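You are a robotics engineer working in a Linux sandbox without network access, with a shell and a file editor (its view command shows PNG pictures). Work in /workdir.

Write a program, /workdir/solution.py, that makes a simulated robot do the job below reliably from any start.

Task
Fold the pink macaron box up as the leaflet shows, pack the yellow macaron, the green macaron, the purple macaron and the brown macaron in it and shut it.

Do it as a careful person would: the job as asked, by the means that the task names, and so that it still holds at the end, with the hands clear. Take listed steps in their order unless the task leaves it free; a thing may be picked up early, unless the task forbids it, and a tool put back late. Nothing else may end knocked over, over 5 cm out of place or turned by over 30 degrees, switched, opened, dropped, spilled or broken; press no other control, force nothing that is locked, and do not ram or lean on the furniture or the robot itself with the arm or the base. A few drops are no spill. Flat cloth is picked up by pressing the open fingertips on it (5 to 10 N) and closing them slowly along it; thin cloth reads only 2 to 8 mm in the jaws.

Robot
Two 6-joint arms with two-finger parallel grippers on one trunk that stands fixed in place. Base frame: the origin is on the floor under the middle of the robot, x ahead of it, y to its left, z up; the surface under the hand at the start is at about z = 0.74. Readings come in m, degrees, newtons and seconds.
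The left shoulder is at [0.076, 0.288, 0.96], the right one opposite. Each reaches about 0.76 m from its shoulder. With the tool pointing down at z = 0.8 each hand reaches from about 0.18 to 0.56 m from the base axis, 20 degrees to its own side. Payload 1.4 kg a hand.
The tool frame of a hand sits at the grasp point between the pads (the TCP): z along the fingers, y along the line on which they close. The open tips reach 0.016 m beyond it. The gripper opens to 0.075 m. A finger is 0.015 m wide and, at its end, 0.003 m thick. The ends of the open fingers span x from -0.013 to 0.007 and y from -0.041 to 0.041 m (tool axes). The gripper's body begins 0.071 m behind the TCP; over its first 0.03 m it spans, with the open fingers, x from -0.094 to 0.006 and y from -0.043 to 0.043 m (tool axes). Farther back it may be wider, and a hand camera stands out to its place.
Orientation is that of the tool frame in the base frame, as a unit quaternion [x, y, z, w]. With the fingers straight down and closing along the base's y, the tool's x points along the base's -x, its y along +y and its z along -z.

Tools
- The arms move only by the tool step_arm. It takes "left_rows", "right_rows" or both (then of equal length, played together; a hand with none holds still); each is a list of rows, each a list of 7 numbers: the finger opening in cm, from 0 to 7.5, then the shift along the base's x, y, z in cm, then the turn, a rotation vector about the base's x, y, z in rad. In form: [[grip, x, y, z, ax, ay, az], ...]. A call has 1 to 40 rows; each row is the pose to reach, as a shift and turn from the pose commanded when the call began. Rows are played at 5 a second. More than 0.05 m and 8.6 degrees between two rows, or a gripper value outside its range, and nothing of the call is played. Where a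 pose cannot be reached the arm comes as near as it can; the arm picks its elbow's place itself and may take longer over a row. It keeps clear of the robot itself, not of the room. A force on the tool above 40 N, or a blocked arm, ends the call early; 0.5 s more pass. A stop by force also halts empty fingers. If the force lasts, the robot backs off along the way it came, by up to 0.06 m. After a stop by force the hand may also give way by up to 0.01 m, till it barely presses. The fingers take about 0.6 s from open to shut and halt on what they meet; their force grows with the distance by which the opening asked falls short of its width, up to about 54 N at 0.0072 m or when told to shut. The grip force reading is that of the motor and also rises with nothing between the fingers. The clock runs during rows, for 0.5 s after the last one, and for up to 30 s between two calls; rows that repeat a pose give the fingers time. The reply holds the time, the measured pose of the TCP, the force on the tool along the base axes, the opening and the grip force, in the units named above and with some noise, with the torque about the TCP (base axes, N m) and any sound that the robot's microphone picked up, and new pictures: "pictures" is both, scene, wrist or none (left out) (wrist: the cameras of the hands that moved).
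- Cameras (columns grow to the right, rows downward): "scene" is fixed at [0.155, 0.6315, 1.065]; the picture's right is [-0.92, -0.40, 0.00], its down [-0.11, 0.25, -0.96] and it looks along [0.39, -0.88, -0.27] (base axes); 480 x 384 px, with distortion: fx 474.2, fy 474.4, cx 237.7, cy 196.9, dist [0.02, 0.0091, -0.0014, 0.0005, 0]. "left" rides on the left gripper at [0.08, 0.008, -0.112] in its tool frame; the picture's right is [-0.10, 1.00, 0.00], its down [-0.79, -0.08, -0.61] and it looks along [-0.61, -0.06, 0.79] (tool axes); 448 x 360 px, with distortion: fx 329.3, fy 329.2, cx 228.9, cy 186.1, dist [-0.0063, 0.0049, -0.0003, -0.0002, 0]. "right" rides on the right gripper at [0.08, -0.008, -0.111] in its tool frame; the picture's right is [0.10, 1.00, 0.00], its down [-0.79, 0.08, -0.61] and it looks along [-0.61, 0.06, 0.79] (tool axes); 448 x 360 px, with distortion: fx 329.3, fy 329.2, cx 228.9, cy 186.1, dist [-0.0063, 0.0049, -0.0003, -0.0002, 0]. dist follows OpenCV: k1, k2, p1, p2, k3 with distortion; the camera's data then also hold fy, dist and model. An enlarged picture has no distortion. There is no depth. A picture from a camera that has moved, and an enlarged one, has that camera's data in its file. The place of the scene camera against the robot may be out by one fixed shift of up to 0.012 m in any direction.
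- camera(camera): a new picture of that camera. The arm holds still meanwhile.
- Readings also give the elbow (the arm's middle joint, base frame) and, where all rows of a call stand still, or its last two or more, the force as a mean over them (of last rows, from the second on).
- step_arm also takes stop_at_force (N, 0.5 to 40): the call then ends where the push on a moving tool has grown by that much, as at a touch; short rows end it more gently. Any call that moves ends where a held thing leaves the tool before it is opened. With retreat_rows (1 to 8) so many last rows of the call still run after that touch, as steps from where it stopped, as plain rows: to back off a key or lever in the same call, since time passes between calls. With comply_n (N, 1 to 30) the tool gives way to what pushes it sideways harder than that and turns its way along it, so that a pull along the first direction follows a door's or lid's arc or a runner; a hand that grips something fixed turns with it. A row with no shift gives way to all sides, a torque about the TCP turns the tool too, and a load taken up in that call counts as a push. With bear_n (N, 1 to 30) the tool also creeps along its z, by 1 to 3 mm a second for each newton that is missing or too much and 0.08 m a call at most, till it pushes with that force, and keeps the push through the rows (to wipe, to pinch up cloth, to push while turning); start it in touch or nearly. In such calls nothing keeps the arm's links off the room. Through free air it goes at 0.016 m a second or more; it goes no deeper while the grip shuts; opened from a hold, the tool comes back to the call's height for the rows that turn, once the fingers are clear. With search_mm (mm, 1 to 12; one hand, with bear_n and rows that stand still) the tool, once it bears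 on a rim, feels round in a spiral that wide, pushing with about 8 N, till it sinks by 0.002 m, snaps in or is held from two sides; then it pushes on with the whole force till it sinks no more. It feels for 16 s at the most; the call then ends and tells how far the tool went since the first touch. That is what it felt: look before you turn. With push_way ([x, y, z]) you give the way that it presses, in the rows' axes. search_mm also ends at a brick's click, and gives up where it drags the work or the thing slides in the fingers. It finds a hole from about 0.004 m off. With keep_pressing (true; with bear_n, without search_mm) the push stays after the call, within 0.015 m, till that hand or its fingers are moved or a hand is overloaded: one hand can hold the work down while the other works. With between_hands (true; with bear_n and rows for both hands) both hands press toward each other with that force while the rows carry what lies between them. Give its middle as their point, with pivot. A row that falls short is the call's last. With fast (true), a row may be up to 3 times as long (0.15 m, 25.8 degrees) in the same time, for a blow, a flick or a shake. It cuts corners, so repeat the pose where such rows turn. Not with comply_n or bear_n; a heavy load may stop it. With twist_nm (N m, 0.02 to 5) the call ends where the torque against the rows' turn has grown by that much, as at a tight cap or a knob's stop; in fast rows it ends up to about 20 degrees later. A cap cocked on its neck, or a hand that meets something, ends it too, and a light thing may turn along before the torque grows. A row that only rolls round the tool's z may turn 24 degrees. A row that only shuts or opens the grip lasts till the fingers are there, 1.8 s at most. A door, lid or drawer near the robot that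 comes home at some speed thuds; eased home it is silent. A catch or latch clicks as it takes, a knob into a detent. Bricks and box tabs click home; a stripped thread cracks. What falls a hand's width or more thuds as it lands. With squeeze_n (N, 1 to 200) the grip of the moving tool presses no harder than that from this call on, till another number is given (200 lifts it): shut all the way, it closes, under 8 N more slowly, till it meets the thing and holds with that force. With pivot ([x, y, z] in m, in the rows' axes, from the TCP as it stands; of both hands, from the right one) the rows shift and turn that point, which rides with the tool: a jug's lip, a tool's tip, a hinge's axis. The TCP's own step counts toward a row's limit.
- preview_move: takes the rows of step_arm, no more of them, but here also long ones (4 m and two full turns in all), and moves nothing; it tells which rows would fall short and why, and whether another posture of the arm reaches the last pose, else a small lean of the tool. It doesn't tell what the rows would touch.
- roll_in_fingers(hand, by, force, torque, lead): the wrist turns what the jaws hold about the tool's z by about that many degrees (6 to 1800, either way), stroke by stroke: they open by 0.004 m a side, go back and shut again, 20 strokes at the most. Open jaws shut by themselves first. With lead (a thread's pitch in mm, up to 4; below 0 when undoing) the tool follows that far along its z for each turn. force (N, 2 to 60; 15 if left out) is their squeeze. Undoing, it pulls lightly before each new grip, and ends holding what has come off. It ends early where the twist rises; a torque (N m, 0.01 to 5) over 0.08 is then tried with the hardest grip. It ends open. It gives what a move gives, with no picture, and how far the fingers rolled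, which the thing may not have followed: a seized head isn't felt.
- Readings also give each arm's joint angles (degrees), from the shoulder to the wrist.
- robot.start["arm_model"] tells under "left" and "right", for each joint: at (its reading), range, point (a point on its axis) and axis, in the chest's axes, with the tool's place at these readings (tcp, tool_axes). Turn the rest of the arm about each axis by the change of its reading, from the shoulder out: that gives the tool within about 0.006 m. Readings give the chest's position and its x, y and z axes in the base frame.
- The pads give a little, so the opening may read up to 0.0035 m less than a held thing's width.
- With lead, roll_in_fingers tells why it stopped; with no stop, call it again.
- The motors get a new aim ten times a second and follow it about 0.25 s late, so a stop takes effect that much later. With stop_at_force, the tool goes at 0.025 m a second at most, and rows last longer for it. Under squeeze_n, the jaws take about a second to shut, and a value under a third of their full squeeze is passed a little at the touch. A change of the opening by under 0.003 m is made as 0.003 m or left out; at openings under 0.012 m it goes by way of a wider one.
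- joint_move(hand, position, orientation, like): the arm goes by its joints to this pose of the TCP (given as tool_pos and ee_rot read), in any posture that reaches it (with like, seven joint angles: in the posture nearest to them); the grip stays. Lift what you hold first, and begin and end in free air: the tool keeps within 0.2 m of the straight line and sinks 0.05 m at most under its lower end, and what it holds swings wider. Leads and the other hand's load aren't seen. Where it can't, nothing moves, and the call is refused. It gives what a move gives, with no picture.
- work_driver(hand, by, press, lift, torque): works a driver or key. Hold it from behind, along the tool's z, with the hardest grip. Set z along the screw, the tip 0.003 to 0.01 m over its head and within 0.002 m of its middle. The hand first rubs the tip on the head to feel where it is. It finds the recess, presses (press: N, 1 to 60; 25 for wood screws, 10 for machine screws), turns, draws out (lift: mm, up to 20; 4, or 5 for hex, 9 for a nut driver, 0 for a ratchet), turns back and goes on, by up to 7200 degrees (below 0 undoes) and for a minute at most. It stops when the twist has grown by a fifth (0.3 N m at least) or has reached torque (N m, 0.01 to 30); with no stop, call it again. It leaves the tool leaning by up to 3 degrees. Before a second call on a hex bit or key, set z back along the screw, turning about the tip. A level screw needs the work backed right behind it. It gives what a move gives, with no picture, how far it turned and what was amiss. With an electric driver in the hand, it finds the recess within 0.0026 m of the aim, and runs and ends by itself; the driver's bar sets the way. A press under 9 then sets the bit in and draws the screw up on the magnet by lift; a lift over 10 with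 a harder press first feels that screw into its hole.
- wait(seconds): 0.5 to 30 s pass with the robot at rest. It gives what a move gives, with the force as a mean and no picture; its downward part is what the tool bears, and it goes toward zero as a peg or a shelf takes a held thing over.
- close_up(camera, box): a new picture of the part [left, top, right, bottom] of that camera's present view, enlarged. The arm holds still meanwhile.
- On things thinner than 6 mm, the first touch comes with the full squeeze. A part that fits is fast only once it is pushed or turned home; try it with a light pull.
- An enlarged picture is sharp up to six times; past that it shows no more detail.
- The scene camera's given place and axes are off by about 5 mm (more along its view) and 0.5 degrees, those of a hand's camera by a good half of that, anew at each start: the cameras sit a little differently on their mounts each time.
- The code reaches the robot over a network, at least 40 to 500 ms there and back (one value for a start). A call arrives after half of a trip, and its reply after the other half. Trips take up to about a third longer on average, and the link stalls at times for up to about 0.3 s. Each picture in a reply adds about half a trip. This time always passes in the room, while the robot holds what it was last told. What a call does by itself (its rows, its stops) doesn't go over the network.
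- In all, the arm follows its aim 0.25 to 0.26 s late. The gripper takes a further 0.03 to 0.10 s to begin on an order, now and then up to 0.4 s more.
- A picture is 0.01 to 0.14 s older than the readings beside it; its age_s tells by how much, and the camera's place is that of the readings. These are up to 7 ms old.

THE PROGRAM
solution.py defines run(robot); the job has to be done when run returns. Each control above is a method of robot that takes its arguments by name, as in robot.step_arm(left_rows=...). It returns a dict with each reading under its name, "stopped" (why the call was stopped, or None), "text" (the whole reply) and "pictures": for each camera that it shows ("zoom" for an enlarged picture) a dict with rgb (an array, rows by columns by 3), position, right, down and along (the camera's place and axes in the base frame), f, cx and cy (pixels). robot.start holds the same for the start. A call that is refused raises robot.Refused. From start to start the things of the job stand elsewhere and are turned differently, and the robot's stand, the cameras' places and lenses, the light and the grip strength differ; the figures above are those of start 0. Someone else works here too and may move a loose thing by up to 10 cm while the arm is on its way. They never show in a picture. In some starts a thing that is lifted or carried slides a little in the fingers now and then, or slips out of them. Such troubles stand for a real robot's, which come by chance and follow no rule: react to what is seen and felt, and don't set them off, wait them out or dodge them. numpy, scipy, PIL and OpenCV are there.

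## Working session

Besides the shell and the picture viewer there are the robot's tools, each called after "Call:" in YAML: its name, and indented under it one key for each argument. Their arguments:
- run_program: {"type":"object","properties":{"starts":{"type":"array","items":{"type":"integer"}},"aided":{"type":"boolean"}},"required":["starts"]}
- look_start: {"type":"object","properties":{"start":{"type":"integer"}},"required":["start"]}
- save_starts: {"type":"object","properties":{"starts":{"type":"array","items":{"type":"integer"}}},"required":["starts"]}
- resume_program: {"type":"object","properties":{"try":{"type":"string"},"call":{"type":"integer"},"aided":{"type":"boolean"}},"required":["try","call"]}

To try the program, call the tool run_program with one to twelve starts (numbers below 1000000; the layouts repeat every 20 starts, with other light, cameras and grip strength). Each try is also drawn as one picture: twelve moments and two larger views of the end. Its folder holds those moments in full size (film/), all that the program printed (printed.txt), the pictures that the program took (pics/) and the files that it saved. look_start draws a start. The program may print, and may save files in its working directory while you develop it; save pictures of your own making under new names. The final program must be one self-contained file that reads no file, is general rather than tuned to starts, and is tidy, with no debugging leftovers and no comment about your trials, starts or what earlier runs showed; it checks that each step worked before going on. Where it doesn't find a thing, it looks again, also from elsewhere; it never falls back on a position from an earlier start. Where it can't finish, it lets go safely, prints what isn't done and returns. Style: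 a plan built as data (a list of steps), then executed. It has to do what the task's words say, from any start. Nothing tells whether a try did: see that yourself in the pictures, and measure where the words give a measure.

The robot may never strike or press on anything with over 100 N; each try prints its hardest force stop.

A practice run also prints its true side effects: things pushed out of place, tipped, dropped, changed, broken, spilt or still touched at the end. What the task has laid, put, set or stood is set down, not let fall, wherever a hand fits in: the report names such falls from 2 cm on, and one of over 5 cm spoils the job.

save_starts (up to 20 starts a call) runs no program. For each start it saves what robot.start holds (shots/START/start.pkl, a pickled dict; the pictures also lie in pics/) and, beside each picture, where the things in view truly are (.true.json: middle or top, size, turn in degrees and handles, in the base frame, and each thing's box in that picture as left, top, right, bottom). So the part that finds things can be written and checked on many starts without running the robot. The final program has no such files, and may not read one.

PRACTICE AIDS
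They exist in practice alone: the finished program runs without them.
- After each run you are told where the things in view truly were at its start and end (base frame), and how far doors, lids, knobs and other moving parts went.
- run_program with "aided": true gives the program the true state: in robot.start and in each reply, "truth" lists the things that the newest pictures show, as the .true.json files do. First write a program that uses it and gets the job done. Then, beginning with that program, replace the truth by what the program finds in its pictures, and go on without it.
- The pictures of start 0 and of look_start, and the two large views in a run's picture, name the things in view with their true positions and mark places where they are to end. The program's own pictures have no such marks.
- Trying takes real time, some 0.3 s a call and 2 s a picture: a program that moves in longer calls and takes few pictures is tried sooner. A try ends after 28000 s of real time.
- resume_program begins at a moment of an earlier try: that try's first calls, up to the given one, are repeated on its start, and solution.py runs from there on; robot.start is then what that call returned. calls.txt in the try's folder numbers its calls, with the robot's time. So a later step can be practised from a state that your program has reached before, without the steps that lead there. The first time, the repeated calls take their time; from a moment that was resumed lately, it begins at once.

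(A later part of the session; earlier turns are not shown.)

Call:
run_program:
  starts: [62,63,64,65,66,67,68,69,70,71,73,74]
  aided: true

```text
start 62: the program ran to its end; ended at 91 s after 69 calls; force stops 0; side effects: none; picture: runs/093_start62/film.png
truly, at the start (base frame, m): pink macaron box middle [0.332, -0.008, 0.741], turned -173.0 degrees; macaron middle [0.535, 0.101, 0.757], turned 91.0 degrees; pink macaron box inside top [0.332, -0.009, 0.743], turned -173.0 degrees; macaron middle [0.537, 0.021, 0.757], turned 131.0 degrees; macaron middle [0.538, -0.059, 0.757], turned 171.0 degrees; macaron middle [0.54, -0.139, 0.757], turned -149.0 degrees; pink macaron box wall top middle [0.317, 0.12, 0.741], turned to -0.0 degrees (shut 90.0, open 0.0); pink macaron box inner wall middle [0.314, 0.146, 0.741], turned to 0.0 degrees (shut 90.0, open 0.0); pink macaron box front wall middle [0.32, 0.092, 0.741], turned to -0.0 degrees (shut 90.0, open 0.0); pink macaron box back wall middle [0.343, -0.108, 0.741], turned to -0.0 degrees (shut 90.0, open 0.0); pink macaron box right back ear middle [0.249, -0.118, 0.741], turned to 0.0 degrees (shut 90.0, open 0.0); pink macaron box right front ear middle [0.225, 0.083, 0.741], turned to -0.0 degrees (shut 90.0, open 0.0); pink macaron box left front ear middle [0.415, 0.105, 0.741], turned to -0.0 degrees (shut 90.0, open 0.0); pink macaron box right side middle [0.237, -0.019, 0.741], turned to -0.0 degrees (shut 90.0, open 0.0); pink macaron box lid middle [0.355, -0.203, 0.741], turned to 0.0 degrees (shut 90.0, open 0.0); pink macaron box right lid wing middle [0.27, -0.216, 0.741], turned to 0.0 degrees (shut 90.0, open 0.0)
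truly, at the end (base frame, m): pink macaron box middle [0.332, -0.008, 0.741], turned -173.0 degrees; macaron middle [0.535, 0.101, 0.757], turned 91.0 degrees; pink macaron box inside top [0.332, -0.009, 0.743], turned -173.0 degrees; macaron middle [0.537, 0.021, 0.757], turned 131.0 degrees; macaron middle [0.538, -0.059, 0.757], turned 171.0 degrees; macaron middle [0.54, -0.139, 0.757], turned -149.0 degrees; pink macaron box right lid wing middle [0.27, -0.216, 0.741], turned to 0.0 degrees (shut 90.0, open 0.0); pink macaron box lid middle [0.355, -0.203, 0.741], turned to 0.0 degrees (shut 90.0, open 0.0); pink macaron box lid flap middle [0.365, -0.293, 0.741], turned to 0.0 degrees (shut 90.0, open 0.0); pink macaron box inner wall middle [0.314, 0.146, 0.741], turned to 0.0 degrees (shut 90.0, open 0.0); beaded ring middle [0.33, 0.345, 0.745], turned -90.0 degrees; pink macaron box wall top middle [0.317, 0.12, 0.741], turned to -0.0 degrees (shut 90.0, open 0.0); pink macaron box right back ear middle [0.249, -0.118, 0.741], turned to 0.0 degrees (shut 90.0, open 0.0); pink macaron box back wall middle [0.343, -0.108, 0.741], turned to -0.0 degrees (shut 90.0, open 0.0); pink macaron box front wall middle [0.32, 0.092, 0.741], turned to -0.0 degrees (shut 90.0, open 0.0); pink macaron box left lid wing middle [0.44, -0.196, 0.741], turned to 0.0 degrees (shut 90.0, open 0.0)
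truly, parts that move: pink macaron box wall top turns from 90 (shut) to 0 (open) degrees: -0 at the start, -0 to -0 on the way, -0 at the end; pink macaron box inner wall turns from 90 (shut) to 0 (open) degrees: 0 at the start, 0 to 0 on the way, 0 at the end; pink macaron box front wall turns from 90 (shut) to 0 (open) degrees: -0 at the start, -0 to -0 on the way, -0 at the end; pink macaron box back wall turns from 90 (shut) to 0 (open) degrees: -0 at the start, -0 to -0 on the way, -0 at the end; pink macaron box right back ear turns from 90 (shut) to 0 (open) degrees: 0 at the start, 0 to 0 on the way, 0 at the end; pink macaron box right front ear turns from 90 (shut) to 0 (open) degrees: -0 at the start, -0 to -0 on the way, -0 at the end; pink macaron box left front ear turns from 90 (shut) to 0 (open) degrees: -0 at the start, -0 to -0 on the way, -0 at the end; pink macaron box right side turns from 90 (shut) to 0 (open) degrees: -0 at the start, -0 to -0 on the way, -0 at the end
find the blank and the macarons: the views of the blank do not agree
find the blank and the macarons: the views of the blank do not agree
find the blank and the macarons: the views of the blank do not agree
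FAILED 0 find the blank and the macarons
0x3 | x=332 y=-8 yaw=7

start 63: the program ran to its end; ended at 1376 s after 746 calls; force stops 0; side effects: none; picture: runs/093_start63/film.png
truly, at the start (base frame, m): pink macaron box middle [0.322, 0.075, 0.741], turned 157.0 degrees; macaron middle [0.539, 0.169, 0.757], turned 90.0 degrees; pink macaron box inside top [0.321, 0.073, 0.743], turned 157.0 degrees; macaron middle [0.539, 0.089, 0.757], turned 130.0 degrees; macaron middle [0.538, 0.009, 0.757], turned 170.0 degrees; macaron middle [0.538, -0.071, 0.757], turned -150.0 degrees; pink macaron box inner wall middle [0.383, 0.217, 0.741], turned to 0.0 degrees (shut 90.0, open 0.0); pink macaron box wall top middle [0.372, 0.192, 0.741], turned to -0.0 degrees (shut 90.0, open 0.0); pink macaron box front wall middle [0.361, 0.167, 0.741], turned to -0.0 degrees (shut 90.0, open 0.0); pink macaron box right front ear middle [0.274, 0.206, 0.741], turned to -0.0 degrees (shut 90.0, open 0.0); pink macaron box left front ear middle [0.45, 0.131, 0.741], turned to -0.0 degrees (shut 90.0, open 0.0); pink macaron box lid middle [0.245, -0.106, 0.741], turned to -0.0 degrees (shut 90.0, open 0.0); pink macaron box right side middle [0.234, 0.112, 0.741], turned to -0.0 degrees (shut 90.0, open 0.0); beaded ring middle [0.33, 0.445, 0.745], turned -90.0 degrees; pink macaron box left lid wing middle [0.322, -0.142, 0.741], turned to 0.0 degrees (shut 90.0, open 0.0); pink macaron box back wall middle [0.282, -0.018, 0.741], turned to -0.0 degrees (shut 90.0, open 0.0)
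truly, at the end (base frame, m): pink macaron box middle [0.345, 0.072, 0.741], turned 179.0 degrees; pink macaron box inside top [0.345, 0.07, 0.743], turned 179.0 degrees; pink macaron box wall top middle [0.347, 0.146, 0.79], turned to 88.8 degrees (shut 90.0, open 0.0); pink macaron box front wall middle [0.347, 0.149, 0.766], turned to 89.4 degrees (shut 90.0, open 0.0); pink macaron box right front ear middle [0.304, 0.146, 0.766], turned to 89.6 degrees (shut 90.0, open 0.0); pink macaron box lid flap middle [0.346, 0.137, 0.764], turned to 84.9 degrees (shut 90.0, open 0.0); pink macaron box lid middle [0.345, 0.065, 0.786], turned to 94.8 degrees (shut 90.0, open 0.0); pink macaron box right lid wing middle [0.28, 0.069, 0.768], turned to 95.0 degrees (shut 90.0, open 0.0); pink macaron box right side middle [0.273, 0.074, 0.766], turned to 89.6 degrees (shut 90.0, open 0.0); pink macaron box left lid wing middle [0.41, 0.066, 0.768], turned to 95.5 degrees (shut 90.0, open 0.0); pink macaron box left side middle [0.417, 0.071, 0.766], turned to 89.6 degrees (shut 90.0, open 0.0); pink macaron box back wall middle [0.343, -0.006, 0.766], turned to 87.5 degrees (shut 90.0, open 0.0); pink macaron box right back ear middle [0.299, -0.001, 0.766], turned to 89.4 degrees (shut 90.0, open 0.0); long plate middle [0.539, 0.049, 0.743], turned -90.0 degrees; ribbed ring middle [0.425, 0.445, 0.747], turned -90.0 degrees; leaflet middle [0.692, 0.053, 0.873], turned -89.0 degrees
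truly, parts that move: pink macaron box inner wall turns from 90 (shut) to 0 (open) degrees: 0 at the start, -3.2 to 109.5 on the way, 90.4 at the end; pink macaron box wall top turns from 90 (shut) to 0 (open) degrees: -0 at the start, -0 to 113.5 on the way, 88.8 at the end; pink macaron box front wall turns from 90 (shut) to 0 (open) degrees: -0 at the start, -0.1 to 90.5 on the way, 89.4 at the end; pink macaron box right front ear turns from 90 (shut) to 0 (open) degrees: -0 at the start, -72.9 to 165.6 on the way, 89.6 at the end; pink macaron box left front ear turns from 90 (shut) to 0 (open) degrees: -0 at the start, -75.9 to 167.8 on the way, 89.6 at the end; pink macaron box lid turns from 90 (shut) to 0 (open) degrees: -0 at the start, -0.4 to 94.8 on the way, 94.8 at the end; pink macaron box right side turns from 90 (shut) to 0 (open) degrees: -0 at the start, -0 to 159.4 on the way, 89.6 at the end; pink macaron box left lid wing turns from 90 (shut) to 0 (open) degrees: 0 at the start, -0.1 to 172 on the way, 95.5 at the end
pack the purple macaron: a pose was out of reach
24x2 | x=345 y=72 yaw=-1 inn=90 rid=89 fro=89 nfe=90 ffe=90 lid=95 nea=90 fw=96 bac~29 fla=85 nbe~89 far~89 fbe~89 nw=95

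start 64: the program ran to its end; ended at 1031 s after 560 calls; force stops 0; side effects: none; picture: runs/093_start64/film.png
truly, at the start (base frame, m): pink macaron box middle [0.355, 0.013, 0.741], turned 162.0 degrees; macaron middle [0.546, 0.011, 0.757], turned -89.0 degrees; pink macaron box inside top [0.354, 0.011, 0.743], turned 162.0 degrees; macaron middle [0.545, 0.091, 0.757], turned -49.0 degrees; macaron middle [0.544, 0.171, 0.757], turned -9.0 degrees; macaron middle [0.543, 0.251, 0.757], turned 31.0 degrees; pink macaron box right back ear middle [0.233, -0.052, 0.741], turned to 0.0 degrees (shut 90.0, open 0.0); pink macaron box back wall middle [0.323, -0.083, 0.741], turned to -0.0 degrees (shut 90.0, open 0.0); pink macaron box right lid wing middle [0.211, -0.149, 0.741], turned to 0.0 degrees (shut 90.0, open 0.0); pink macaron box lid middle [0.293, -0.173, 0.741], turned to -0.0 degrees (shut 90.0, open 0.0); pink macaron box right front ear middle [0.296, 0.14, 0.741], turned to -0.0 degrees (shut 90.0, open 0.0); pink macaron box right side middle [0.264, 0.043, 0.741], turned to -0.0 degrees (shut 90.0, open 0.0); pink macaron box wall top middle [0.395, 0.135, 0.741], turned to -0.0 degrees (shut 90.0, open 0.0); pink macaron box front wall middle [0.386, 0.109, 0.741], turned to -0.0 degrees (shut 90.0, open 0.0); pink macaron box inner wall middle [0.403, 0.16, 0.741], turned to 0.0 degrees (shut 90.0, open 0.0); pink macaron box left back ear middle [0.414, -0.112, 0.741], turned to 0.0 degrees (shut 90.0, open 0.0)
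truly, at the end (base frame, m): pink macaron box middle [0.315, 0.062, 0.741], turned 179.0 degrees; macaron middle [0.546, 0.011, 0.757], turned -89.0 degrees; pink macaron box inside top [0.315, 0.061, 0.743], turned 179.0 degrees; macaron middle [0.545, 0.091, 0.757], turned -49.0 degrees; macaron middle [0.544, 0.171, 0.757], turned -9.0 degrees; macaron middle [0.543, 0.251, 0.757], turned 31.0 degrees; pink macaron box lid flap middle [0.311, -0.207, 0.794], turned to 66.2 degrees (shut 90.0, open 0.0); pink macaron box right lid wing middle [0.238, -0.131, 0.78], turned to 65.6 degrees (shut 90.0, open 0.0); pink macaron box lid middle [0.312, -0.132, 0.763], turned to -0.7 degrees (shut 90.0, open 0.0); pink macaron box left lid wing middle [0.377, -0.133, 0.781], turned to 96.0 degrees (shut 90.0, open 0.0); pink macaron box wall top middle [0.316, 0.136, 0.79], turned to 89.1 degrees (shut 90.0, open 0.0); pink macaron box front wall middle [0.316, 0.139, 0.766], turned to 89.4 degrees (shut 90.0, open 0.0); pink macaron box inner wall middle [0.316, 0.132, 0.766], turned to 90.0 degrees (shut 90.0, open 0.0); pink macaron box right front ear middle [0.273, 0.136, 0.766], turned to 89.6 degrees (shut 90.0, open 0.0); beaded ring middle [0.33, 0.445, 0.745], turned -90.0 degrees; pink macaron box back wall middle [0.313, -0.038, 0.746], turned to 10.6 degrees (shut 90.0, open 0.0)
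truly, parts that move: pink macaron box right back ear turns from 90 (shut) to 0 (open) degrees: 0 at the start, -78 to 167 on the way, 88.4 at the end; pink macaron box back wall turns from 90 (shut) to 0 (open) degrees: -0 at the start, -1.4 to 90.6 on the way, 10.6 at the end; pink macaron box right lid wing turns from 90 (shut) to 0 (open) degrees: 0 at the start, 0 to 128.4 on the way, 65.6 at the end; pink macaron box lid turns from 90 (shut) to 0 (open) degrees: -0 at the start, -1.7 to 10.9 on the way, -0.7 at the end; pink macaron box right front ear turns from 90 (shut) to 0 (open) degrees: -0 at the start, -78 to 166.8 on the way, 89.6 at the end; pink macaron box right side turns from 90 (shut) to 0 (open) degrees: -0 at the start, -0 to 161 on the way, 89.5 at the end; pink macaron box wall top turns from 90 (shut) to 0 (open) degrees: -0 at the start, -0 to 113 on the way, 89.1 at the end; pink macaron box front wall turns from 90 (shut) to 0 (open) degrees: -0 at the start, -0.3 to 90.5 on the way, 89.4 at the end
crease the near wing: a pose was out of reach
crease the near wing: a pose was out of reach
crease the near wing: a pose was out of reach
crease the near wing: a pose was out of reach
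FAILED 19 crease the near wing
12x2 19x4 | x=315 y=62 yaw=-1 nbe~88 bac~10 nw=66 lid=-1 nfe=90 nea~90 rid=89 fro=89 inn=90 fbe~89 fla=66 fw=96 ffe=90 far~89

start 65: the program ran to its end; ended at 1241 s after 679 calls; force stops 0; side effects: none; picture: runs/093_start65/film.png
truly, at the start (base frame, m): pink macaron box middle [0.318, 0.009, 0.741], turned -174.0 degrees; macaron middle [0.544, 0.131, 0.757], turned 87.0 degrees; pink macaron box inside top [0.318, 0.007, 0.743], turned -174.0 degrees; macaron middle [0.539, 0.052, 0.757], turned 127.0 degrees; macaron middle [0.535, -0.028, 0.757], turned 167.0 degrees; macaron middle [0.53, -0.108, 0.757], turned -153.0 degrees; pink macaron box back wall middle [0.327, -0.092, 0.741], turned to -0.0 degrees (shut 90.0, open 0.0); pink macaron box right back ear middle [0.232, -0.1, 0.741], turned to 0.0 degrees (shut 90.0, open 0.0); pink macaron box lid middle [0.336, -0.187, 0.741], turned to 0.0 degrees (shut 90.0, open 0.0); pink macaron box right lid wing middle [0.252, -0.198, 0.741], turned to 0.0 degrees (shut 90.0, open 0.0); pink macaron box left back ear middle [0.422, -0.082, 0.741], turned to 0.0 degrees (shut 90.0, open 0.0); pink macaron box left lid wing middle [0.422, -0.182, 0.741], turned to 0.0 degrees (shut 90.0, open 0.0); pink macaron box right side middle [0.222, -0.001, 0.741], turned to -0.0 degrees (shut 90.0, open 0.0); pink macaron box wall top middle [0.305, 0.136, 0.741], turned to -0.0 degrees (shut 90.0, open 0.0); pink macaron box front wall middle [0.308, 0.109, 0.741], turned to -0.0 degrees (shut 90.0, open 0.0); pink macaron box inner wall middle [0.303, 0.163, 0.741], turned to 0.0 degrees (shut 90.0, open 0.0)
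truly, at the end (base frame, m): pink macaron box middle [0.332, 0.074, 0.741], turned 179.0 degrees; pink macaron box inside top [0.332, 0.072, 0.743], turned 179.0 degrees; pink macaron box wall top middle [0.333, 0.147, 0.79], turned to 79.4 degrees (shut 90.0, open 0.0); pink macaron box front wall middle [0.333, 0.151, 0.766], turned to 89.5 degrees (shut 90.0, open 0.0); pink macaron box inner wall middle [0.333, 0.143, 0.767], turned to 99.6 degrees (shut 90.0, open 0.0); pink macaron box right front ear middle [0.291, 0.148, 0.766], turned to 89.6 degrees (shut 90.0, open 0.0); pink macaron box lid flap middle [0.333, 0.139, 0.764], turned to 84.7 degrees (shut 90.0, open 0.0); pink macaron box lid middle [0.332, 0.067, 0.786], turned to 95.0 degrees (shut 90.0, open 0.0); pink macaron box right lid wing middle [0.267, 0.07, 0.768], turned to 97.0 degrees (shut 90.0, open 0.0); pink macaron box right side middle [0.26, 0.075, 0.766], turned to 89.7 degrees (shut 90.0, open 0.0); pink macaron box left lid wing middle [0.397, 0.068, 0.768], turned to 96.2 degrees (shut 90.0, open 0.0); pink macaron box left side middle [0.404, 0.073, 0.766], turned to 89.7 degrees (shut 90.0, open 0.0); pink macaron box back wall middle [0.331, -0.004, 0.766], turned to 87.6 degrees (shut 90.0, open 0.0); pink macaron box right back ear middle [0.286, 0.001, 0.766], turned to 89.4 degrees (shut 90.0, open 0.0); beaded ring middle [0.33, 0.395, 0.745], turned -90.0 degrees; ribbed ring middle [0.425, 0.395, 0.747], turned -90.0 degrees
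truly, parts that move: pink macaron box back wall turns from 90 (shut) to 0 (open) degrees: -0 at the start, -1.4 to 90.5 on the way, 87.6 at the end; pink macaron box right back ear turns from 90 (shut) to 0 (open) degrees: 0 at the start, -78.5 to 167.7 on the way, 89.4 at the end; pink macaron box lid turns from 90 (shut) to 0 (open) degrees: 0 at the start, -0.4 to 95 on the way, 95 at the end; pink macaron box right lid wing turns from 90 (shut) to 0 (open) degrees: 0 at the start, 0 to 172 on the way, 97 at the end; pink macaron box left back ear turns from 90 (shut) to 0 (open) degrees: 0 at the start, -76.2 to 167 on the way, 89.8 at the end; pink macaron box left lid wing turns from 90 (shut) to 0 (open) degrees: 0 at the start, 0 to 172 on the way, 96.2 at the end; pink macaron box right side turns from 90 (shut) to 0 (open) degrees: -0 at the start, -0 to 161.1 on the way, 89.7 at the end; pink macaron box wall top turns from 90 (shut) to 0 (open) degrees: -0 at the start, -0 to 110.4 on the way, 79.4 at the end
14x2 | x=332 y=74 yaw=-1 bac~36 nbe~89 lid=95 nw=97 fbe~90 fw=96 nea=90 rid=79 fro=90 inn=100 nfe=90 fla=85 ffe=90 far~89

start 66: the program ran to its end; ended at 1198 s after 657 calls; force stops 0; side effects: none; picture: runs/093_start66/film.png
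truly, at the start (base frame, m): pink macaron box middle [0.337, -0.035, 0.741], turned 162.0 degrees; macaron middle [0.545, 0.12, 0.757], turned 90.0 degrees; pink macaron box inside top [0.336, -0.037, 0.743], turned 162.0 degrees; macaron middle [0.545, 0.04, 0.757], turned 130.0 degrees; macaron middle [0.545, -0.04, 0.757], turned 170.0 degrees; macaron middle [0.545, -0.12, 0.757], turned -150.0 degrees; pink macaron box left back ear middle [0.397, -0.159, 0.741], turned to 0.0 degrees (shut 90.0, open 0.0); pink macaron box back wall middle [0.306, -0.131, 0.741], turned to -0.0 degrees (shut 90.0, open 0.0); pink macaron box left lid wing middle [0.358, -0.251, 0.741], turned to 0.0 degrees (shut 90.0, open 0.0); pink macaron box lid middle [0.277, -0.222, 0.741], turned to -0.0 degrees (shut 90.0, open 0.0); pink macaron box left side middle [0.428, -0.064, 0.741], turned to -0.0 degrees (shut 90.0, open 0.0); pink macaron box right front ear middle [0.277, 0.092, 0.741], turned to -0.0 degrees (shut 90.0, open 0.0); pink macaron box right back ear middle [0.215, -0.102, 0.741], turned to 0.0 degrees (shut 90.0, open 0.0); pink macaron box inner wall middle [0.384, 0.113, 0.741], turned to 0.0 degrees (shut 90.0, open 0.0); pink macaron box wall top middle [0.375, 0.087, 0.741], turned to -0.0 degrees (shut 90.0, open 0.0); pink macaron box front wall middle [0.367, 0.061, 0.741], turned to -0.0 degrees (shut 90.0, open 0.0)
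truly, at the end (base frame, m): pink macaron box middle [0.343, 0.074, 0.741], turned 179.0 degrees; pink macaron box inside top [0.343, 0.073, 0.743], turned 179.0 degrees; pink macaron box wall top middle [0.345, 0.148, 0.79], turned to 87.3 degrees (shut 90.0, open 0.0); pink macaron box front wall middle [0.345, 0.151, 0.766], turned to 89.4 degrees (shut 90.0, open 0.0); pink macaron box right front ear middle [0.303, 0.149, 0.766], turned to 89.6 degrees (shut 90.0, open 0.0); pink macaron box inner wall middle [0.345, 0.144, 0.766], turned to 91.8 degrees (shut 90.0, open 0.0); pink macaron box lid flap middle [0.345, 0.14, 0.764], turned to 84.9 degrees (shut 90.0, open 0.0); pink macaron box lid middle [0.343, 0.067, 0.786], turned to 94.8 degrees (shut 90.0, open 0.0); pink macaron box right lid wing middle [0.278, 0.071, 0.768], turned to 96.7 degrees (shut 90.0, open 0.0); pink macaron box right side middle [0.271, 0.076, 0.766], turned to 89.7 degrees (shut 90.0, open 0.0); pink macaron box left lid wing middle [0.408, 0.068, 0.768], turned to 95.7 degrees (shut 90.0, open 0.0); pink macaron box left side middle [0.415, 0.073, 0.766], turned to 89.7 degrees (shut 90.0, open 0.0); pink macaron box back wall middle [0.341, -0.003, 0.766], turned to 87.5 degrees (shut 90.0, open 0.0); pink macaron box right back ear middle [0.297, 0.002, 0.766], turned to 89.4 degrees (shut 90.0, open 0.0); beaded ring middle [0.33, 0.395, 0.745], turned -90.0 degrees; ribbed ring middle [0.425, 0.395, 0.747], turned -90.0 degrees
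truly, parts that move: pink macaron box left back ear turns from 90 (shut) to 0 (open) degrees: 0 at the start, -75 to 167.8 on the way, 89.4 at the end; pink macaron box back wall turns from 90 (shut) to 0 (open) degrees: -0 at the start, -1.4 to 90.5 on the way, 87.5 at the end; pink macaron box left lid wing turns from 90 (shut) to 0 (open) degrees: 0 at the start, -0.3 to 172 on the way, 95.7 at the end; pink macaron box lid turns from 90 (shut) to 0 (open) degrees: -0 at the start, -1.9 to 94.8 on the way, 94.8 at the end; pink macaron box left side turns from 90 (shut) to 0 (open) degrees: -0 at the start, -0 to 160 on the way, 89.7 at the end; pink macaron box right front ear turns from 90 (shut) to 0 (open) degrees: -0 at the start, -77.2 to 166.2 on the way, 89.6 at the end; pink macaron box right back ear turns from 90 (shut) to 0 (open) degrees: 0 at the start, -77.2 to 167.1 on the way, 89.4 at the end; pink macaron box inner wall turns from 90 (shut) to 0 (open) degrees: 0 at the start, -2.4 to 111.6 on the way, 91.8 at the end
 | x=343 y=74 yaw=-1 fbe~87 bac~35 fw=96 lid=95 far~89 nfe=90 nbe~89 inn=92 rid=87 fro=89 fla=85 nw=97 nea=90 ffe=90

start 67: the program ran to its end; ended at 1508 s after 740 calls; force stops 0; side effects: none; picture: runs/093_start67/film.png
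truly, at the start (base frame, m): pink macaron box middle [0.323, 0.026, 0.741], turned -178.0 degrees; macaron middle [0.492, 0.042, 0.757], turned 86.0 degrees; pink macaron box inside top [0.323, 0.024, 0.743], turned -178.0 degrees; macaron middle [0.487, -0.038, 0.757], turned 126.0 degrees; macaron middle [0.481, -0.118, 0.757], turned 166.0 degrees; macaron middle [0.475, -0.198, 0.757], turned -154.0 degrees; pink macaron box front wall middle [0.32, 0.127, 0.741], turned to -0.0 degrees (shut 90.0, open 0.0); pink macaron box wall top middle [0.319, 0.154, 0.741], turned to -0.0 degrees (shut 90.0, open 0.0); pink macaron box left side middle [0.418, 0.029, 0.741], turned to -0.0 degrees (shut 90.0, open 0.0); pink macaron box left front ear middle [0.415, 0.131, 0.741], turned to -0.0 degrees (shut 90.0, open 0.0); pink macaron box right side middle [0.227, 0.023, 0.741], turned to -0.0 degrees (shut 90.0, open 0.0); pink macaron box inner wall middle [0.318, 0.181, 0.741], turned to 0.0 degrees (shut 90.0, open 0.0); pink macaron box right front ear middle [0.224, 0.126, 0.741], turned to -0.0 degrees (shut 90.0, open 0.0); pink macaron box back wall middle [0.326, -0.075, 0.741], turned to -0.0 degrees (shut 90.0, open 0.0); pink macaron box left back ear middle [0.421, -0.071, 0.741], turned to 0.0 degrees (shut 90.0, open 0.0); pink macaron box right back ear middle [0.23, -0.077, 0.741], turned to 0.0 degrees (shut 90.0, open 0.0)
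truly, at the end (base frame, m): pink macaron box middle [0.338, 0.071, 0.741], turned -180.0 degrees; pink macaron box inside top [0.338, 0.07, 0.743], turned -180.0 degrees; pink macaron box wall top middle [0.337, 0.145, 0.789], turned to 91.2 degrees (shut 90.0, open 0.0); pink macaron box front wall middle [0.337, 0.148, 0.766], turned to 89.4 degrees (shut 90.0, open 0.0); pink macaron box inner wall middle [0.337, 0.141, 0.766], turned to 87.9 degrees (shut 90.0, open 0.0); pink macaron box lid flap middle [0.337, 0.137, 0.764], turned to 84.9 degrees (shut 90.0, open 0.0); pink macaron box lid middle [0.338, 0.064, 0.787], turned to 94.8 degrees (shut 90.0, open 0.0); pink macaron box right lid wing middle [0.273, 0.066, 0.768], turned to 96.3 degrees (shut 90.0, open 0.0); pink macaron box right side middle [0.267, 0.071, 0.766], turned to 91.3 degrees (shut 90.0, open 0.0); beaded ring middle [0.28, 0.295, 0.745], turned -90.0 degrees; ribbed ring middle [0.375, 0.295, 0.747], turned -90.0 degrees; pink macaron box left lid wing middle [0.402, 0.067, 0.768], turned to 97.6 degrees (shut 90.0, open 0.0); pink macaron box left side middle [0.409, 0.072, 0.766], turned to 89.6 degrees (shut 90.0, open 0.0); pink macaron box back wall middle [0.338, -0.006, 0.766], turned to 87.6 degrees (shut 90.0, open 0.0); pink macaron box right back ear middle [0.294, -0.002, 0.765], turned to 89.5 degrees (shut 90.0, open 0.0); roller handle middle [0.47, 0.295, 0.767], turned -90.0 degrees
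truly, parts that move: pink macaron box front wall turns from 90 (shut) to 0 (open) degrees: -0 at the start, -0 to 90.5 on the way, 89.4 at the end; pink macaron box wall top turns from 90 (shut) to 0 (open) degrees: -0 at the start, -0 to 112.1 on the way, 91.2 at the end; pink macaron box left side turns from 90 (shut) to 0 (open) degrees: -0 at the start, -0 to 158.1 on the way, 89.6 at the end; pink macaron box left front ear turns from 90 (shut) to 0 (open) degrees: -0 at the start, -69 to 167.4 on the way, 89.6 at the end; pink macaron box right side turns from 90 (shut) to 0 (open) degrees: -0 at the start, -0 to 160.9 on the way, 91.3 at the end; pink macaron box inner wall turns from 90 (shut) to 0 (open) degrees: 0 at the start, -1 to 109.8 on the way, 87.9 at the end; pink macaron box right front ear turns from 90 (shut) to 0 (open) degrees: -0 at the start, -78.1 to 165.8 on the way, 89.6 at the end; pink macaron box back wall turns from 90 (shut) to 0 (open) degrees: -0 at the start, -1.4 to 90.5 on the way, 87.6 at the end
 | x=338 y=71 fro=89 rid=91 far~90 ffe=90 nea=91 inn=88 nfe=90 bac~36 fbe~90 nbe~90 fla=85 lid=95 nw=96 fw~98

start 68: the program ran to its end; ended at 1329 s after 718 calls; force stops 1, the hardest at 40 N; side effects: none; picture: runs/093_start68/film.png
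truly, at the start (base frame, m): pink macaron box middle [0.381, 0.069, 0.741], turned 146.0 degrees; macaron middle [0.595, 0.12, 0.757], turned 90.0 degrees; pink macaron box inside top [0.38, 0.067, 0.743], turned 146.0 degrees; macaron middle [0.595, 0.04, 0.757], turned 130.0 degrees; macaron middle [0.595, -0.04, 0.757], turned 170.0 degrees; macaron middle [0.595, -0.12, 0.757], turned -150.0 degrees; pink macaron box right side middle [0.302, 0.123, 0.741], turned to -0.0 degrees (shut 90.0, open 0.0); pink macaron box right front ear middle [0.359, 0.207, 0.741], turned to -0.0 degrees (shut 90.0, open 0.0); pink macaron box lid middle [0.27, -0.093, 0.741], turned to -0.0 degrees (shut 90.0, open 0.0); pink macaron box right lid wing middle [0.198, -0.048, 0.741], turned to 0.0 degrees (shut 90.0, open 0.0); pink macaron box right back ear middle [0.245, 0.04, 0.741], turned to 0.0 degrees (shut 90.0, open 0.0); pink macaron box back wall middle [0.324, -0.014, 0.741], turned to -0.0 degrees (shut 90.0, open 0.0); pink macaron box lid flap middle [0.219, -0.168, 0.741], turned to 0.0 degrees (shut 90.0, open 0.0); pink macaron box front wall middle [0.437, 0.152, 0.741], turned to -0.0 degrees (shut 90.0, open 0.0); pink macaron box left lid wing middle [0.339, -0.144, 0.741], turned to 0.0 degrees (shut 90.0, open 0.0); pink macaron box wall top middle [0.453, 0.175, 0.741], turned to -0.0 degrees (shut 90.0, open 0.0)
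truly, at the end (base frame, m): pink macaron box middle [0.351, 0.072, 0.741], turned 178.0 degrees; pink macaron box wall top middle [0.353, 0.146, 0.79], turned to 90.3 degrees (shut 90.0, open 0.0); pink macaron box front wall middle [0.353, 0.149, 0.766], turned to 89.4 degrees (shut 90.0, open 0.0); pink macaron box inner wall middle [0.353, 0.142, 0.766], turned to 88.9 degrees (shut 90.0, open 0.0); pink macaron box lid flap middle [0.353, 0.137, 0.764], turned to 85.0 degrees (shut 90.0, open 0.0); pink macaron box lid middle [0.35, 0.065, 0.787], turned to 94.7 degrees (shut 90.0, open 0.0); pink macaron box right lid wing middle [0.285, 0.07, 0.768], turned to 94.9 degrees (shut 90.0, open 0.0); pink macaron box right side middle [0.28, 0.075, 0.766], turned to 90.6 degrees (shut 90.0, open 0.0); pink macaron box left lid wing middle [0.416, 0.065, 0.768], turned to 96.3 degrees (shut 90.0, open 0.0); pink macaron box left side middle [0.422, 0.07, 0.766], turned to 89.7 degrees (shut 90.0, open 0.0); pink macaron box back wall middle [0.348, -0.005, 0.766], turned to 87.6 degrees (shut 90.0, open 0.0); pink macaron box right back ear middle [0.304, 0.0, 0.765], turned to 89.5 degrees (shut 90.0, open 0.0); ribbed ring middle [0.475, 0.395, 0.747], turned -90.0 degrees; long plate middle [0.595, 0.0, 0.743], turned -90.0 degrees; roller handle middle [0.57, 0.395, 0.767], turned -90.0 degrees; leaflet middle [0.744, 0.0, 0.873], turned -90.0 degrees
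truly, parts that move: pink macaron box right side turns from 90 (shut) to 0 (open) degrees: -0 at the start, -0 to 161.3 on the way, 90.6 at the end; pink macaron box right front ear turns from 90 (shut) to 0 (open) degrees: -0 at the start, -78.9 to 166.8 on the way, 89.6 at the end; pink macaron box lid turns from 90 (shut) to 0 (open) degrees: -0 at the start, -1.7 to 94.7 on the way, 94.7 at the end; pink macaron box right lid wing turns from 90 (shut) to 0 (open) degrees: 0 at the start, 0 to 169.8 on the way, 94.9 at the end; pink macaron box right back ear turns from 90 (shut) to 0 (open) degrees: 0 at the start, -78.8 to 167.6 on the way, 89.5 at the end; pink macaron box back wall turns from 90 (shut) to 0 (open) degrees: -0 at the start, -1.4 to 90.5 on the way, 87.6 at the end; pink macaron box lid flap turns from 90 (shut) to 0 (open) degrees: 0 at the start, -13.3 to 130.2 on the way, 85 at the end; pink macaron box front wall turns from 90 (shut) to 0 (open) degrees: -0 at the start, -0 to 90.5 on the way, 89.4 at the end
fold the far side up: the move was stopped: stopped in row 3 (left hand): the force on the tool passed its limit at 40 N (the readings are from after the stop); the commanded pose is now the measured one
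2x2 | x=351 y=72 yaw=-2 nea=91 nfe=90 lid=95 nw=95 nbe~89 bac~35 fla=85 fro=89 fw=96 rid=90 inn=89 fbe~90 far~90 ffe=90

start 69: the program ran to its end; ended at 1292 s after 693 calls; force stops 0; side effects: none; picture: runs/093_start69/film.png
truly, at the start (base frame, m): pink macaron box middle [0.317, -0.06, 0.741], turned 179.0 degrees; macaron middle [0.495, 0.091, 0.757], turned 90.0 degrees; pink macaron box inside top [0.317, -0.062, 0.743], turned 179.0 degrees; macaron middle [0.495, 0.011, 0.757], turned 130.0 degrees; macaron middle [0.495, -0.069, 0.757], turned 170.0 degrees; macaron middle [0.496, -0.149, 0.757], turned -150.0 degrees; roller axle middle [0.39, 0.61, 0.845], turned -90.0 degrees; fluted ring middle [0.375, 0.485, 0.744], turned -90.0 degrees; spacer ring middle [0.28, 0.485, 0.745], turned -90.0 degrees; ribbed ring middle [0.375, 0.395, 0.747], turned -90.0 degrees; beaded ring middle [0.28, 0.395, 0.745], turned -90.0 degrees; guide ring middle [0.47, 0.485, 0.744], turned -90.0 degrees; roller handle middle [0.47, 0.395, 0.767], turned -90.0 degrees; pink macaron box back wall middle [0.316, -0.161, 0.741], turned to -0.0 degrees (shut 90.0, open 0.0); pink macaron box right back ear middle [0.221, -0.159, 0.741], turned to 0.0 degrees (shut 90.0, open 0.0); pink macaron box left back ear middle [0.412, -0.161, 0.741], turned to 0.0 degrees (shut 90.0, open 0.0)
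truly, at the end (base frame, m): pink macaron box middle [0.337, 0.073, 0.741], turned -179.0 degrees; pink macaron box inside top [0.337, 0.071, 0.743], turned -179.0 degrees; pink macaron box wall top middle [0.336, 0.146, 0.79], turned to 88.3 degrees (shut 90.0, open 0.0); pink macaron box front wall middle [0.336, 0.149, 0.766], turned to 89.4 degrees (shut 90.0, open 0.0); pink macaron box inner wall middle [0.336, 0.142, 0.766], turned to 90.8 degrees (shut 90.0, open 0.0); pink macaron box right front ear middle [0.294, 0.145, 0.765], turned to 89.6 degrees (shut 90.0, open 0.0); pink macaron box lid flap middle [0.336, 0.138, 0.763], turned to 84.6 degrees (shut 90.0, open 0.0); pink macaron box lid middle [0.337, 0.066, 0.786], turned to 95.0 degrees (shut 90.0, open 0.0); pink macaron box right side middle [0.266, 0.071, 0.766], turned to 90.2 degrees (shut 90.0, open 0.0); pink macaron box right lid wing middle [0.272, 0.067, 0.768], turned to 95.7 degrees (shut 90.0, open 0.0); pink macaron box left lid wing middle [0.402, 0.069, 0.768], turned to 95.8 degrees (shut 90.0, open 0.0); pink macaron box left side middle [0.409, 0.074, 0.766], turned to 89.7 degrees (shut 90.0, open 0.0); pink macaron box back wall middle [0.338, -0.005, 0.766], turned to 87.6 degrees (shut 90.0, open 0.0); pink macaron box right back ear middle [0.294, -0.002, 0.765], turned to 89.4 degrees (shut 90.0, open 0.0); beaded ring middle [0.28, 0.395, 0.745], turned -90.0 degrees; long plate middle [0.496, -0.029, 0.743], turned -89.0 degrees
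truly, parts that move: pink macaron box back wall turns from 90 (shut) to 0 (open) degrees: -0 at the start, -1.4 to 90.5 on the way, 87.6 at the end; pink macaron box right back ear turns from 90 (shut) to 0 (open) degrees: 0 at the start, -76.8 to 166.8 on the way, 89.4 at the end; pink macaron box left back ear turns from 90 (shut) to 0 (open) degrees: 0 at the start, -77.1 to 166.5 on the way, 89.5 at the end; pink macaron box inner wall turns from 90 (shut) to 0 (open) degrees: -0 at the start, -3.6 to 109.9 on the way, 90.8 at the end; pink macaron box wall top turns from 90 (shut) to 0 (open) degrees: -0 at the start, -0 to 113.3 on the way, 88.3 at the end; pink macaron box front wall turns from 90 (shut) to 0 (open) degrees: -0 at the start, -0.1 to 90.5 on the way, 89.4 at the end; pink macaron box right front ear turns from 90 (shut) to 0 (open) degrees: -0 at the start, -76.9 to 167.1 on the way, 89.6 at the end; pink macaron box lid turns from 90 (shut) to 0 (open) degrees: -0 at the start, -1.8 to 95 on the way, 95 at the end
 | x=337 y=73 yaw=1 bac~36 nbe~90 fbe~89 inn=91 lid=95 rid=88 nw=96 fro=89 nfe=90 fw=96 fla=85 ffe=90 nea=90 far~89

start 70: the program ran to its end; ended at 1236 s after 656 calls; force stops 0; side effects: none; picture: runs/093_start70/film.png
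truly, at the start (base frame, m): pink macaron box middle [0.357, -0.044, 0.741], turned 167.0 degrees; macaron middle [0.544, 0.151, 0.757], turned 89.0 degrees; pink macaron box inside top [0.356, -0.046, 0.743], turned 167.0 degrees; macaron middle [0.543, 0.071, 0.757], turned 129.0 degrees; macaron middle [0.542, -0.009, 0.757], turned 169.0 degrees; macaron middle [0.54, -0.089, 0.757], turned -151.0 degrees; pink macaron box right front ear middle [0.286, 0.077, 0.741], turned to -0.0 degrees (shut 90.0, open 0.0); pink macaron box inner wall middle [0.391, 0.107, 0.741], turned to 0.0 degrees (shut 90.0, open 0.0); pink macaron box wall top middle [0.385, 0.081, 0.741], turned to -0.0 degrees (shut 90.0, open 0.0); pink macaron box front wall middle [0.379, 0.054, 0.741], turned to -0.0 degrees (shut 90.0, open 0.0); pink macaron box back wall middle [0.335, -0.143, 0.741], turned to -0.0 degrees (shut 90.0, open 0.0); pink macaron box right back ear middle [0.242, -0.121, 0.741], turned to 0.0 degrees (shut 90.0, open 0.0); pink macaron box right side middle [0.263, -0.023, 0.741], turned to -0.0 degrees (shut 90.0, open 0.0); pink macaron box lid middle [0.314, -0.236, 0.741], turned to -0.0 degrees (shut 90.0, open 0.0); pink macaron box right lid wing middle [0.23, -0.22, 0.741], turned to 0.0 degrees (shut 90.0, open 0.0); pink macaron box left back ear middle [0.428, -0.163, 0.741], turned to 0.0 degrees (shut 90.0, open 0.0)
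truly, at the end (base frame, m): pink macaron box middle [0.335, 0.075, 0.741], turned -180.0 degrees; pink macaron box inside top [0.335, 0.073, 0.743], turned -180.0 degrees; pink macaron box wall top middle [0.335, 0.149, 0.79], turned to 88.5 degrees (shut 90.0, open 0.0); pink macaron box front wall middle [0.335, 0.152, 0.766], turned to 89.4 degrees (shut 90.0, open 0.0); pink macaron box right front ear middle [0.292, 0.148, 0.766], turned to 89.6 degrees (shut 90.0, open 0.0); pink macaron box lid flap middle [0.335, 0.14, 0.764], turned to 84.7 degrees (shut 90.0, open 0.0); pink macaron box lid middle [0.335, 0.068, 0.786], turned to 94.9 degrees (shut 90.0, open 0.0); pink macaron box right lid wing middle [0.27, 0.07, 0.768], turned to 95.0 degrees (shut 90.0, open 0.0); pink macaron box right side middle [0.263, 0.075, 0.766], turned to 89.7 degrees (shut 90.0, open 0.0); pink macaron box left lid wing middle [0.4, 0.07, 0.768], turned to 97.3 degrees (shut 90.0, open 0.0); pink macaron box left side middle [0.407, 0.075, 0.766], turned to 89.7 degrees (shut 90.0, open 0.0); pink macaron box back wall middle [0.335, -0.003, 0.766], turned to 87.6 degrees (shut 90.0, open 0.0); pink macaron box right back ear middle [0.291, 0.001, 0.766], turned to 89.5 degrees (shut 90.0, open 0.0); long plate middle [0.542, 0.031, 0.743], turned -91.0 degrees; leaflet middle [0.696, -0.01, 0.873], turned -89.0 degrees
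truly, parts that move: pink macaron box right front ear turns from 90 (shut) to 0 (open) degrees: -0 at the start, -69.2 to 166.1 on the way, 89.6 at the end; pink macaron box inner wall turns from 90 (shut) to 0 (open) degrees: 0 at the start, -1.1 to 104.4 on the way, 90.6 at the end; pink macaron box wall top turns from 90 (shut) to 0 (open) degrees: -0 at the start, -0 to 104.8 on the way, 88.5 at the end; pink macaron box front wall turns from 90 (shut) to 0 (open) degrees: -0 at the start, -0.1 to 90.5 on the way, 89.4 at the end; pink macaron box back wall turns from 90 (shut) to 0 (open) degrees: -0 at the start, -1.4 to 90.5 on the way, 87.6 at the end; pink macaron box right back ear turns from 90 (shut) to 0 (open) degrees: 0 at the start, -69.2 to 167.8 on the way, 89.5 at the end; pink macaron box right side turns from 90 (shut) to 0 (open) degrees: -0 at the start, -0 to 158.3 on the way, 89.7 at the end; pink macaron box lid turns from 90 (shut) to 0 (open) degrees: -0 at the start, -1.7 to 95 on the way, 94.9 at the end
 | x=335 y=75 nfe=90 inn=91 rid=88 fro=89 bac~35 nbe~89 nea=90 lid=95 nw=95 fbe~90 fla=85 fw=97 ffe=90 far~89

start 71: the program ran to its end; ended at 1318 s after 747 calls; force stops 0; side effects: none; picture: runs/093_start71/film.png
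truly, at the start (base frame, m): pink macaron box middle [0.261, -0.013, 0.741], turned -173.0 degrees; macaron middle [0.489, 0.117, 0.757], turned 91.0 degrees; macaron middle [0.491, 0.037, 0.757], turned 131.0 degrees; macaron middle [0.492, -0.043, 0.757], turned 171.0 degrees; macaron middle [0.493, -0.123, 0.757], turned -149.0 degrees; pink macaron box back wall middle [0.273, -0.113, 0.741], turned to -0.0 degrees (shut 90.0, open 0.0); pink macaron box left back ear middle [0.368, -0.101, 0.741], turned to 0.0 degrees (shut 90.0, open 0.0); pink macaron box lid middle [0.284, -0.208, 0.741], turned to 0.0 degrees (shut 90.0, open 0.0); pink macaron box left lid wing middle [0.369, -0.201, 0.741], turned to 0.0 degrees (shut 90.0, open 0.0); pink macaron box left front ear middle [0.344, 0.1, 0.741], turned to -0.0 degrees (shut 90.0, open 0.0); pink macaron box left side middle [0.356, -0.002, 0.741], turned to -0.0 degrees (shut 90.0, open 0.0); pink macaron box front wall middle [0.249, 0.087, 0.741], turned to -0.0 degrees (shut 90.0, open 0.0); pink macaron box wall top middle [0.246, 0.114, 0.741], turned to -0.0 degrees (shut 90.0, open 0.0); pink macaron box inner wall middle [0.243, 0.141, 0.741], turned to 0.0 degrees (shut 90.0, open 0.0); pink macaron box lid flap middle [0.295, -0.298, 0.741], turned to 0.0 degrees (shut 90.0, open 0.0); long plate middle [0.491, -0.003, 0.743], turned -89.0 degrees
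truly, at the end (base frame, m): pink macaron box middle [0.339, 0.076, 0.741], turned 180.0 degrees; pink macaron box inside top [0.339, 0.075, 0.743], turned 180.0 degrees; pink macaron box wall top middle [0.339, 0.15, 0.79], turned to 86.3 degrees (shut 90.0, open 0.0); pink macaron box front wall middle [0.339, 0.153, 0.766], turned to 89.4 degrees (shut 90.0, open 0.0); pink macaron box inner wall middle [0.339, 0.146, 0.766], turned to 92.9 degrees (shut 90.0, open 0.0); pink macaron box right front ear middle [0.297, 0.15, 0.766], turned to 89.6 degrees (shut 90.0, open 0.0); pink macaron box lid flap middle [0.339, 0.142, 0.763], turned to 84.6 degrees (shut 90.0, open 0.0); pink macaron box lid middle [0.339, 0.069, 0.786], turned to 95.1 degrees (shut 90.0, open 0.0); pink macaron box right side middle [0.268, 0.077, 0.766], turned to 89.7 degrees (shut 90.0, open 0.0); pink macaron box right lid wing middle [0.274, 0.072, 0.768], turned to 94.8 degrees (shut 90.0, open 0.0); pink macaron box left lid wing middle [0.405, 0.071, 0.768], turned to 94.4 degrees (shut 90.0, open 0.0); pink macaron box left side middle [0.411, 0.076, 0.766], turned to 89.7 degrees (shut 90.0, open 0.0); pink macaron box back wall middle [0.339, -0.001, 0.766], turned to 87.6 degrees (shut 90.0, open 0.0); pink macaron box right back ear middle [0.294, 0.003, 0.766], turned to 89.5 degrees (shut 90.0, open 0.0); ribbed ring middle [0.375, 0.395, 0.747], turned -90.0 degrees; long plate middle [0.493, -0.003, 0.743], turned -89.0 degrees
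truly, parts that move: pink macaron box back wall turns from 90 (shut) to 0 (open) degrees: -0 at the start, -1.3 to 90.5 on the way, 87.6 at the end; pink macaron box left back ear turns from 90 (shut) to 0 (open) degrees: 0 at the start, -75.6 to 167.7 on the way, 89.6 at the end; pink macaron box lid turns from 90 (shut) to 0 (open) degrees: 0 at the start, -0.4 to 95.1 on the way, 95.1 at the end; pink macaron box left lid wing turns from 90 (shut) to 0 (open) degrees: 0 at the start, -0.8 to 172 on the way, 94.4 at the end; pink macaron box left front ear turns from 90 (shut) to 0 (open) degrees: -0 at the start, -75.6 to 169.3 on the way, 89.6 at the end; pink macaron box left side turns from 90 (shut) to 0 (open) degrees: -0 at the start, -0 to 160.2 on the way, 89.7 at the end; pink macaron box front wall turns from 90 (shut) to 0 (open) degrees: -0 at the start, -0.1 to 90.5 on the way, 89.4 at the end; pink macaron box wall top turns from 90 (shut) to 0 (open) degrees: -0 at the start, -0 to 98 on the way, 86.3 at the end
 | x=339 y=76 bac~35 fbe~90 lid=95 fw=94 ffe=90 far~89 fro=89 rid=86 inn=93 fla=85 nfe=90 nw=95 nea=90 nbe~89

start 73: the program ran to its end; ended at 1377 s after 731 calls; force stops 0; side effects: none; picture: runs/093_start73/film.png
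truly, at the start (base frame, m): pink macaron box middle [0.274, 0.037, 0.741], turned 159.0 degrees; macaron middle [0.495, 0.194, 0.757], turned 88.0 degrees; pink macaron box inside top [0.273, 0.035, 0.743], turned 159.0 degrees; macaron middle [0.493, 0.114, 0.757], turned 128.0 degrees; macaron middle [0.49, 0.034, 0.757], turned 168.0 degrees; macaron middle [0.488, -0.046, 0.757], turned -152.0 degrees; pink macaron box left back ear middle [0.327, -0.091, 0.741], turned to 0.0 degrees (shut 90.0, open 0.0); pink macaron box back wall middle [0.238, -0.057, 0.741], turned to -0.0 degrees (shut 90.0, open 0.0); pink macaron box left side middle [0.363, 0.003, 0.741], turned to -0.0 degrees (shut 90.0, open 0.0); pink macaron box left lid wing middle [0.283, -0.18, 0.741], turned to 0.0 degrees (shut 90.0, open 0.0); pink macaron box lid middle [0.204, -0.147, 0.741], turned to -0.0 degrees (shut 90.0, open 0.0); pink macaron box wall top middle [0.32, 0.156, 0.741], turned to -0.0 degrees (shut 90.0, open 0.0); pink macaron box front wall middle [0.31, 0.131, 0.741], turned to -0.0 degrees (shut 90.0, open 0.0); pink macaron box inner wall middle [0.33, 0.182, 0.741], turned to 0.0 degrees (shut 90.0, open 0.0); pink macaron box right front ear middle [0.221, 0.167, 0.741], turned to -0.0 degrees (shut 90.0, open 0.0); pink macaron box left front ear middle [0.4, 0.098, 0.741], turned to -0.0 degrees (shut 90.0, open 0.0)
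truly, at the end (base frame, m): pink macaron box middle [0.339, 0.08, 0.741], turned 180.0 degrees; pink macaron box wall top middle [0.339, 0.153, 0.79], turned to 86.1 degrees (shut 90.0, open 0.0); pink macaron box front wall middle [0.339, 0.156, 0.766], turned to 89.4 degrees (shut 90.0, open 0.0); pink macaron box right front ear middle [0.297, 0.153, 0.765], turned to 89.6 degrees (shut 90.0, open 0.0); pink macaron box inner wall middle [0.339, 0.149, 0.766], turned to 93.0 degrees (shut 90.0, open 0.0); pink macaron box lid flap middle [0.339, 0.145, 0.766], turned to 85.6 degrees (shut 90.0, open 0.0); pink macaron box lid middle [0.338, 0.073, 0.787], turned to 94.1 degrees (shut 90.0, open 0.0); pink macaron box right lid wing middle [0.273, 0.075, 0.769], turned to 95.9 degrees (shut 90.0, open 0.0); pink macaron box right side middle [0.267, 0.08, 0.766], turned to 90.3 degrees (shut 90.0, open 0.0); pink macaron box left lid wing middle [0.403, 0.075, 0.769], turned to 96.3 degrees (shut 90.0, open 0.0); pink macaron box left side middle [0.41, 0.079, 0.766], turned to 89.6 degrees (shut 90.0, open 0.0); pink macaron box back wall middle [0.338, 0.002, 0.766], turned to 87.5 degrees (shut 90.0, open 0.0); pink macaron box right back ear middle [0.294, 0.006, 0.765], turned to 89.4 degrees (shut 90.0, open 0.0); beaded ring middle [0.28, 0.395, 0.745], turned -90.0 degrees; ribbed ring middle [0.375, 0.395, 0.747], turned -90.0 degrees; long plate middle [0.491, 0.074, 0.743], turned -92.0 degrees
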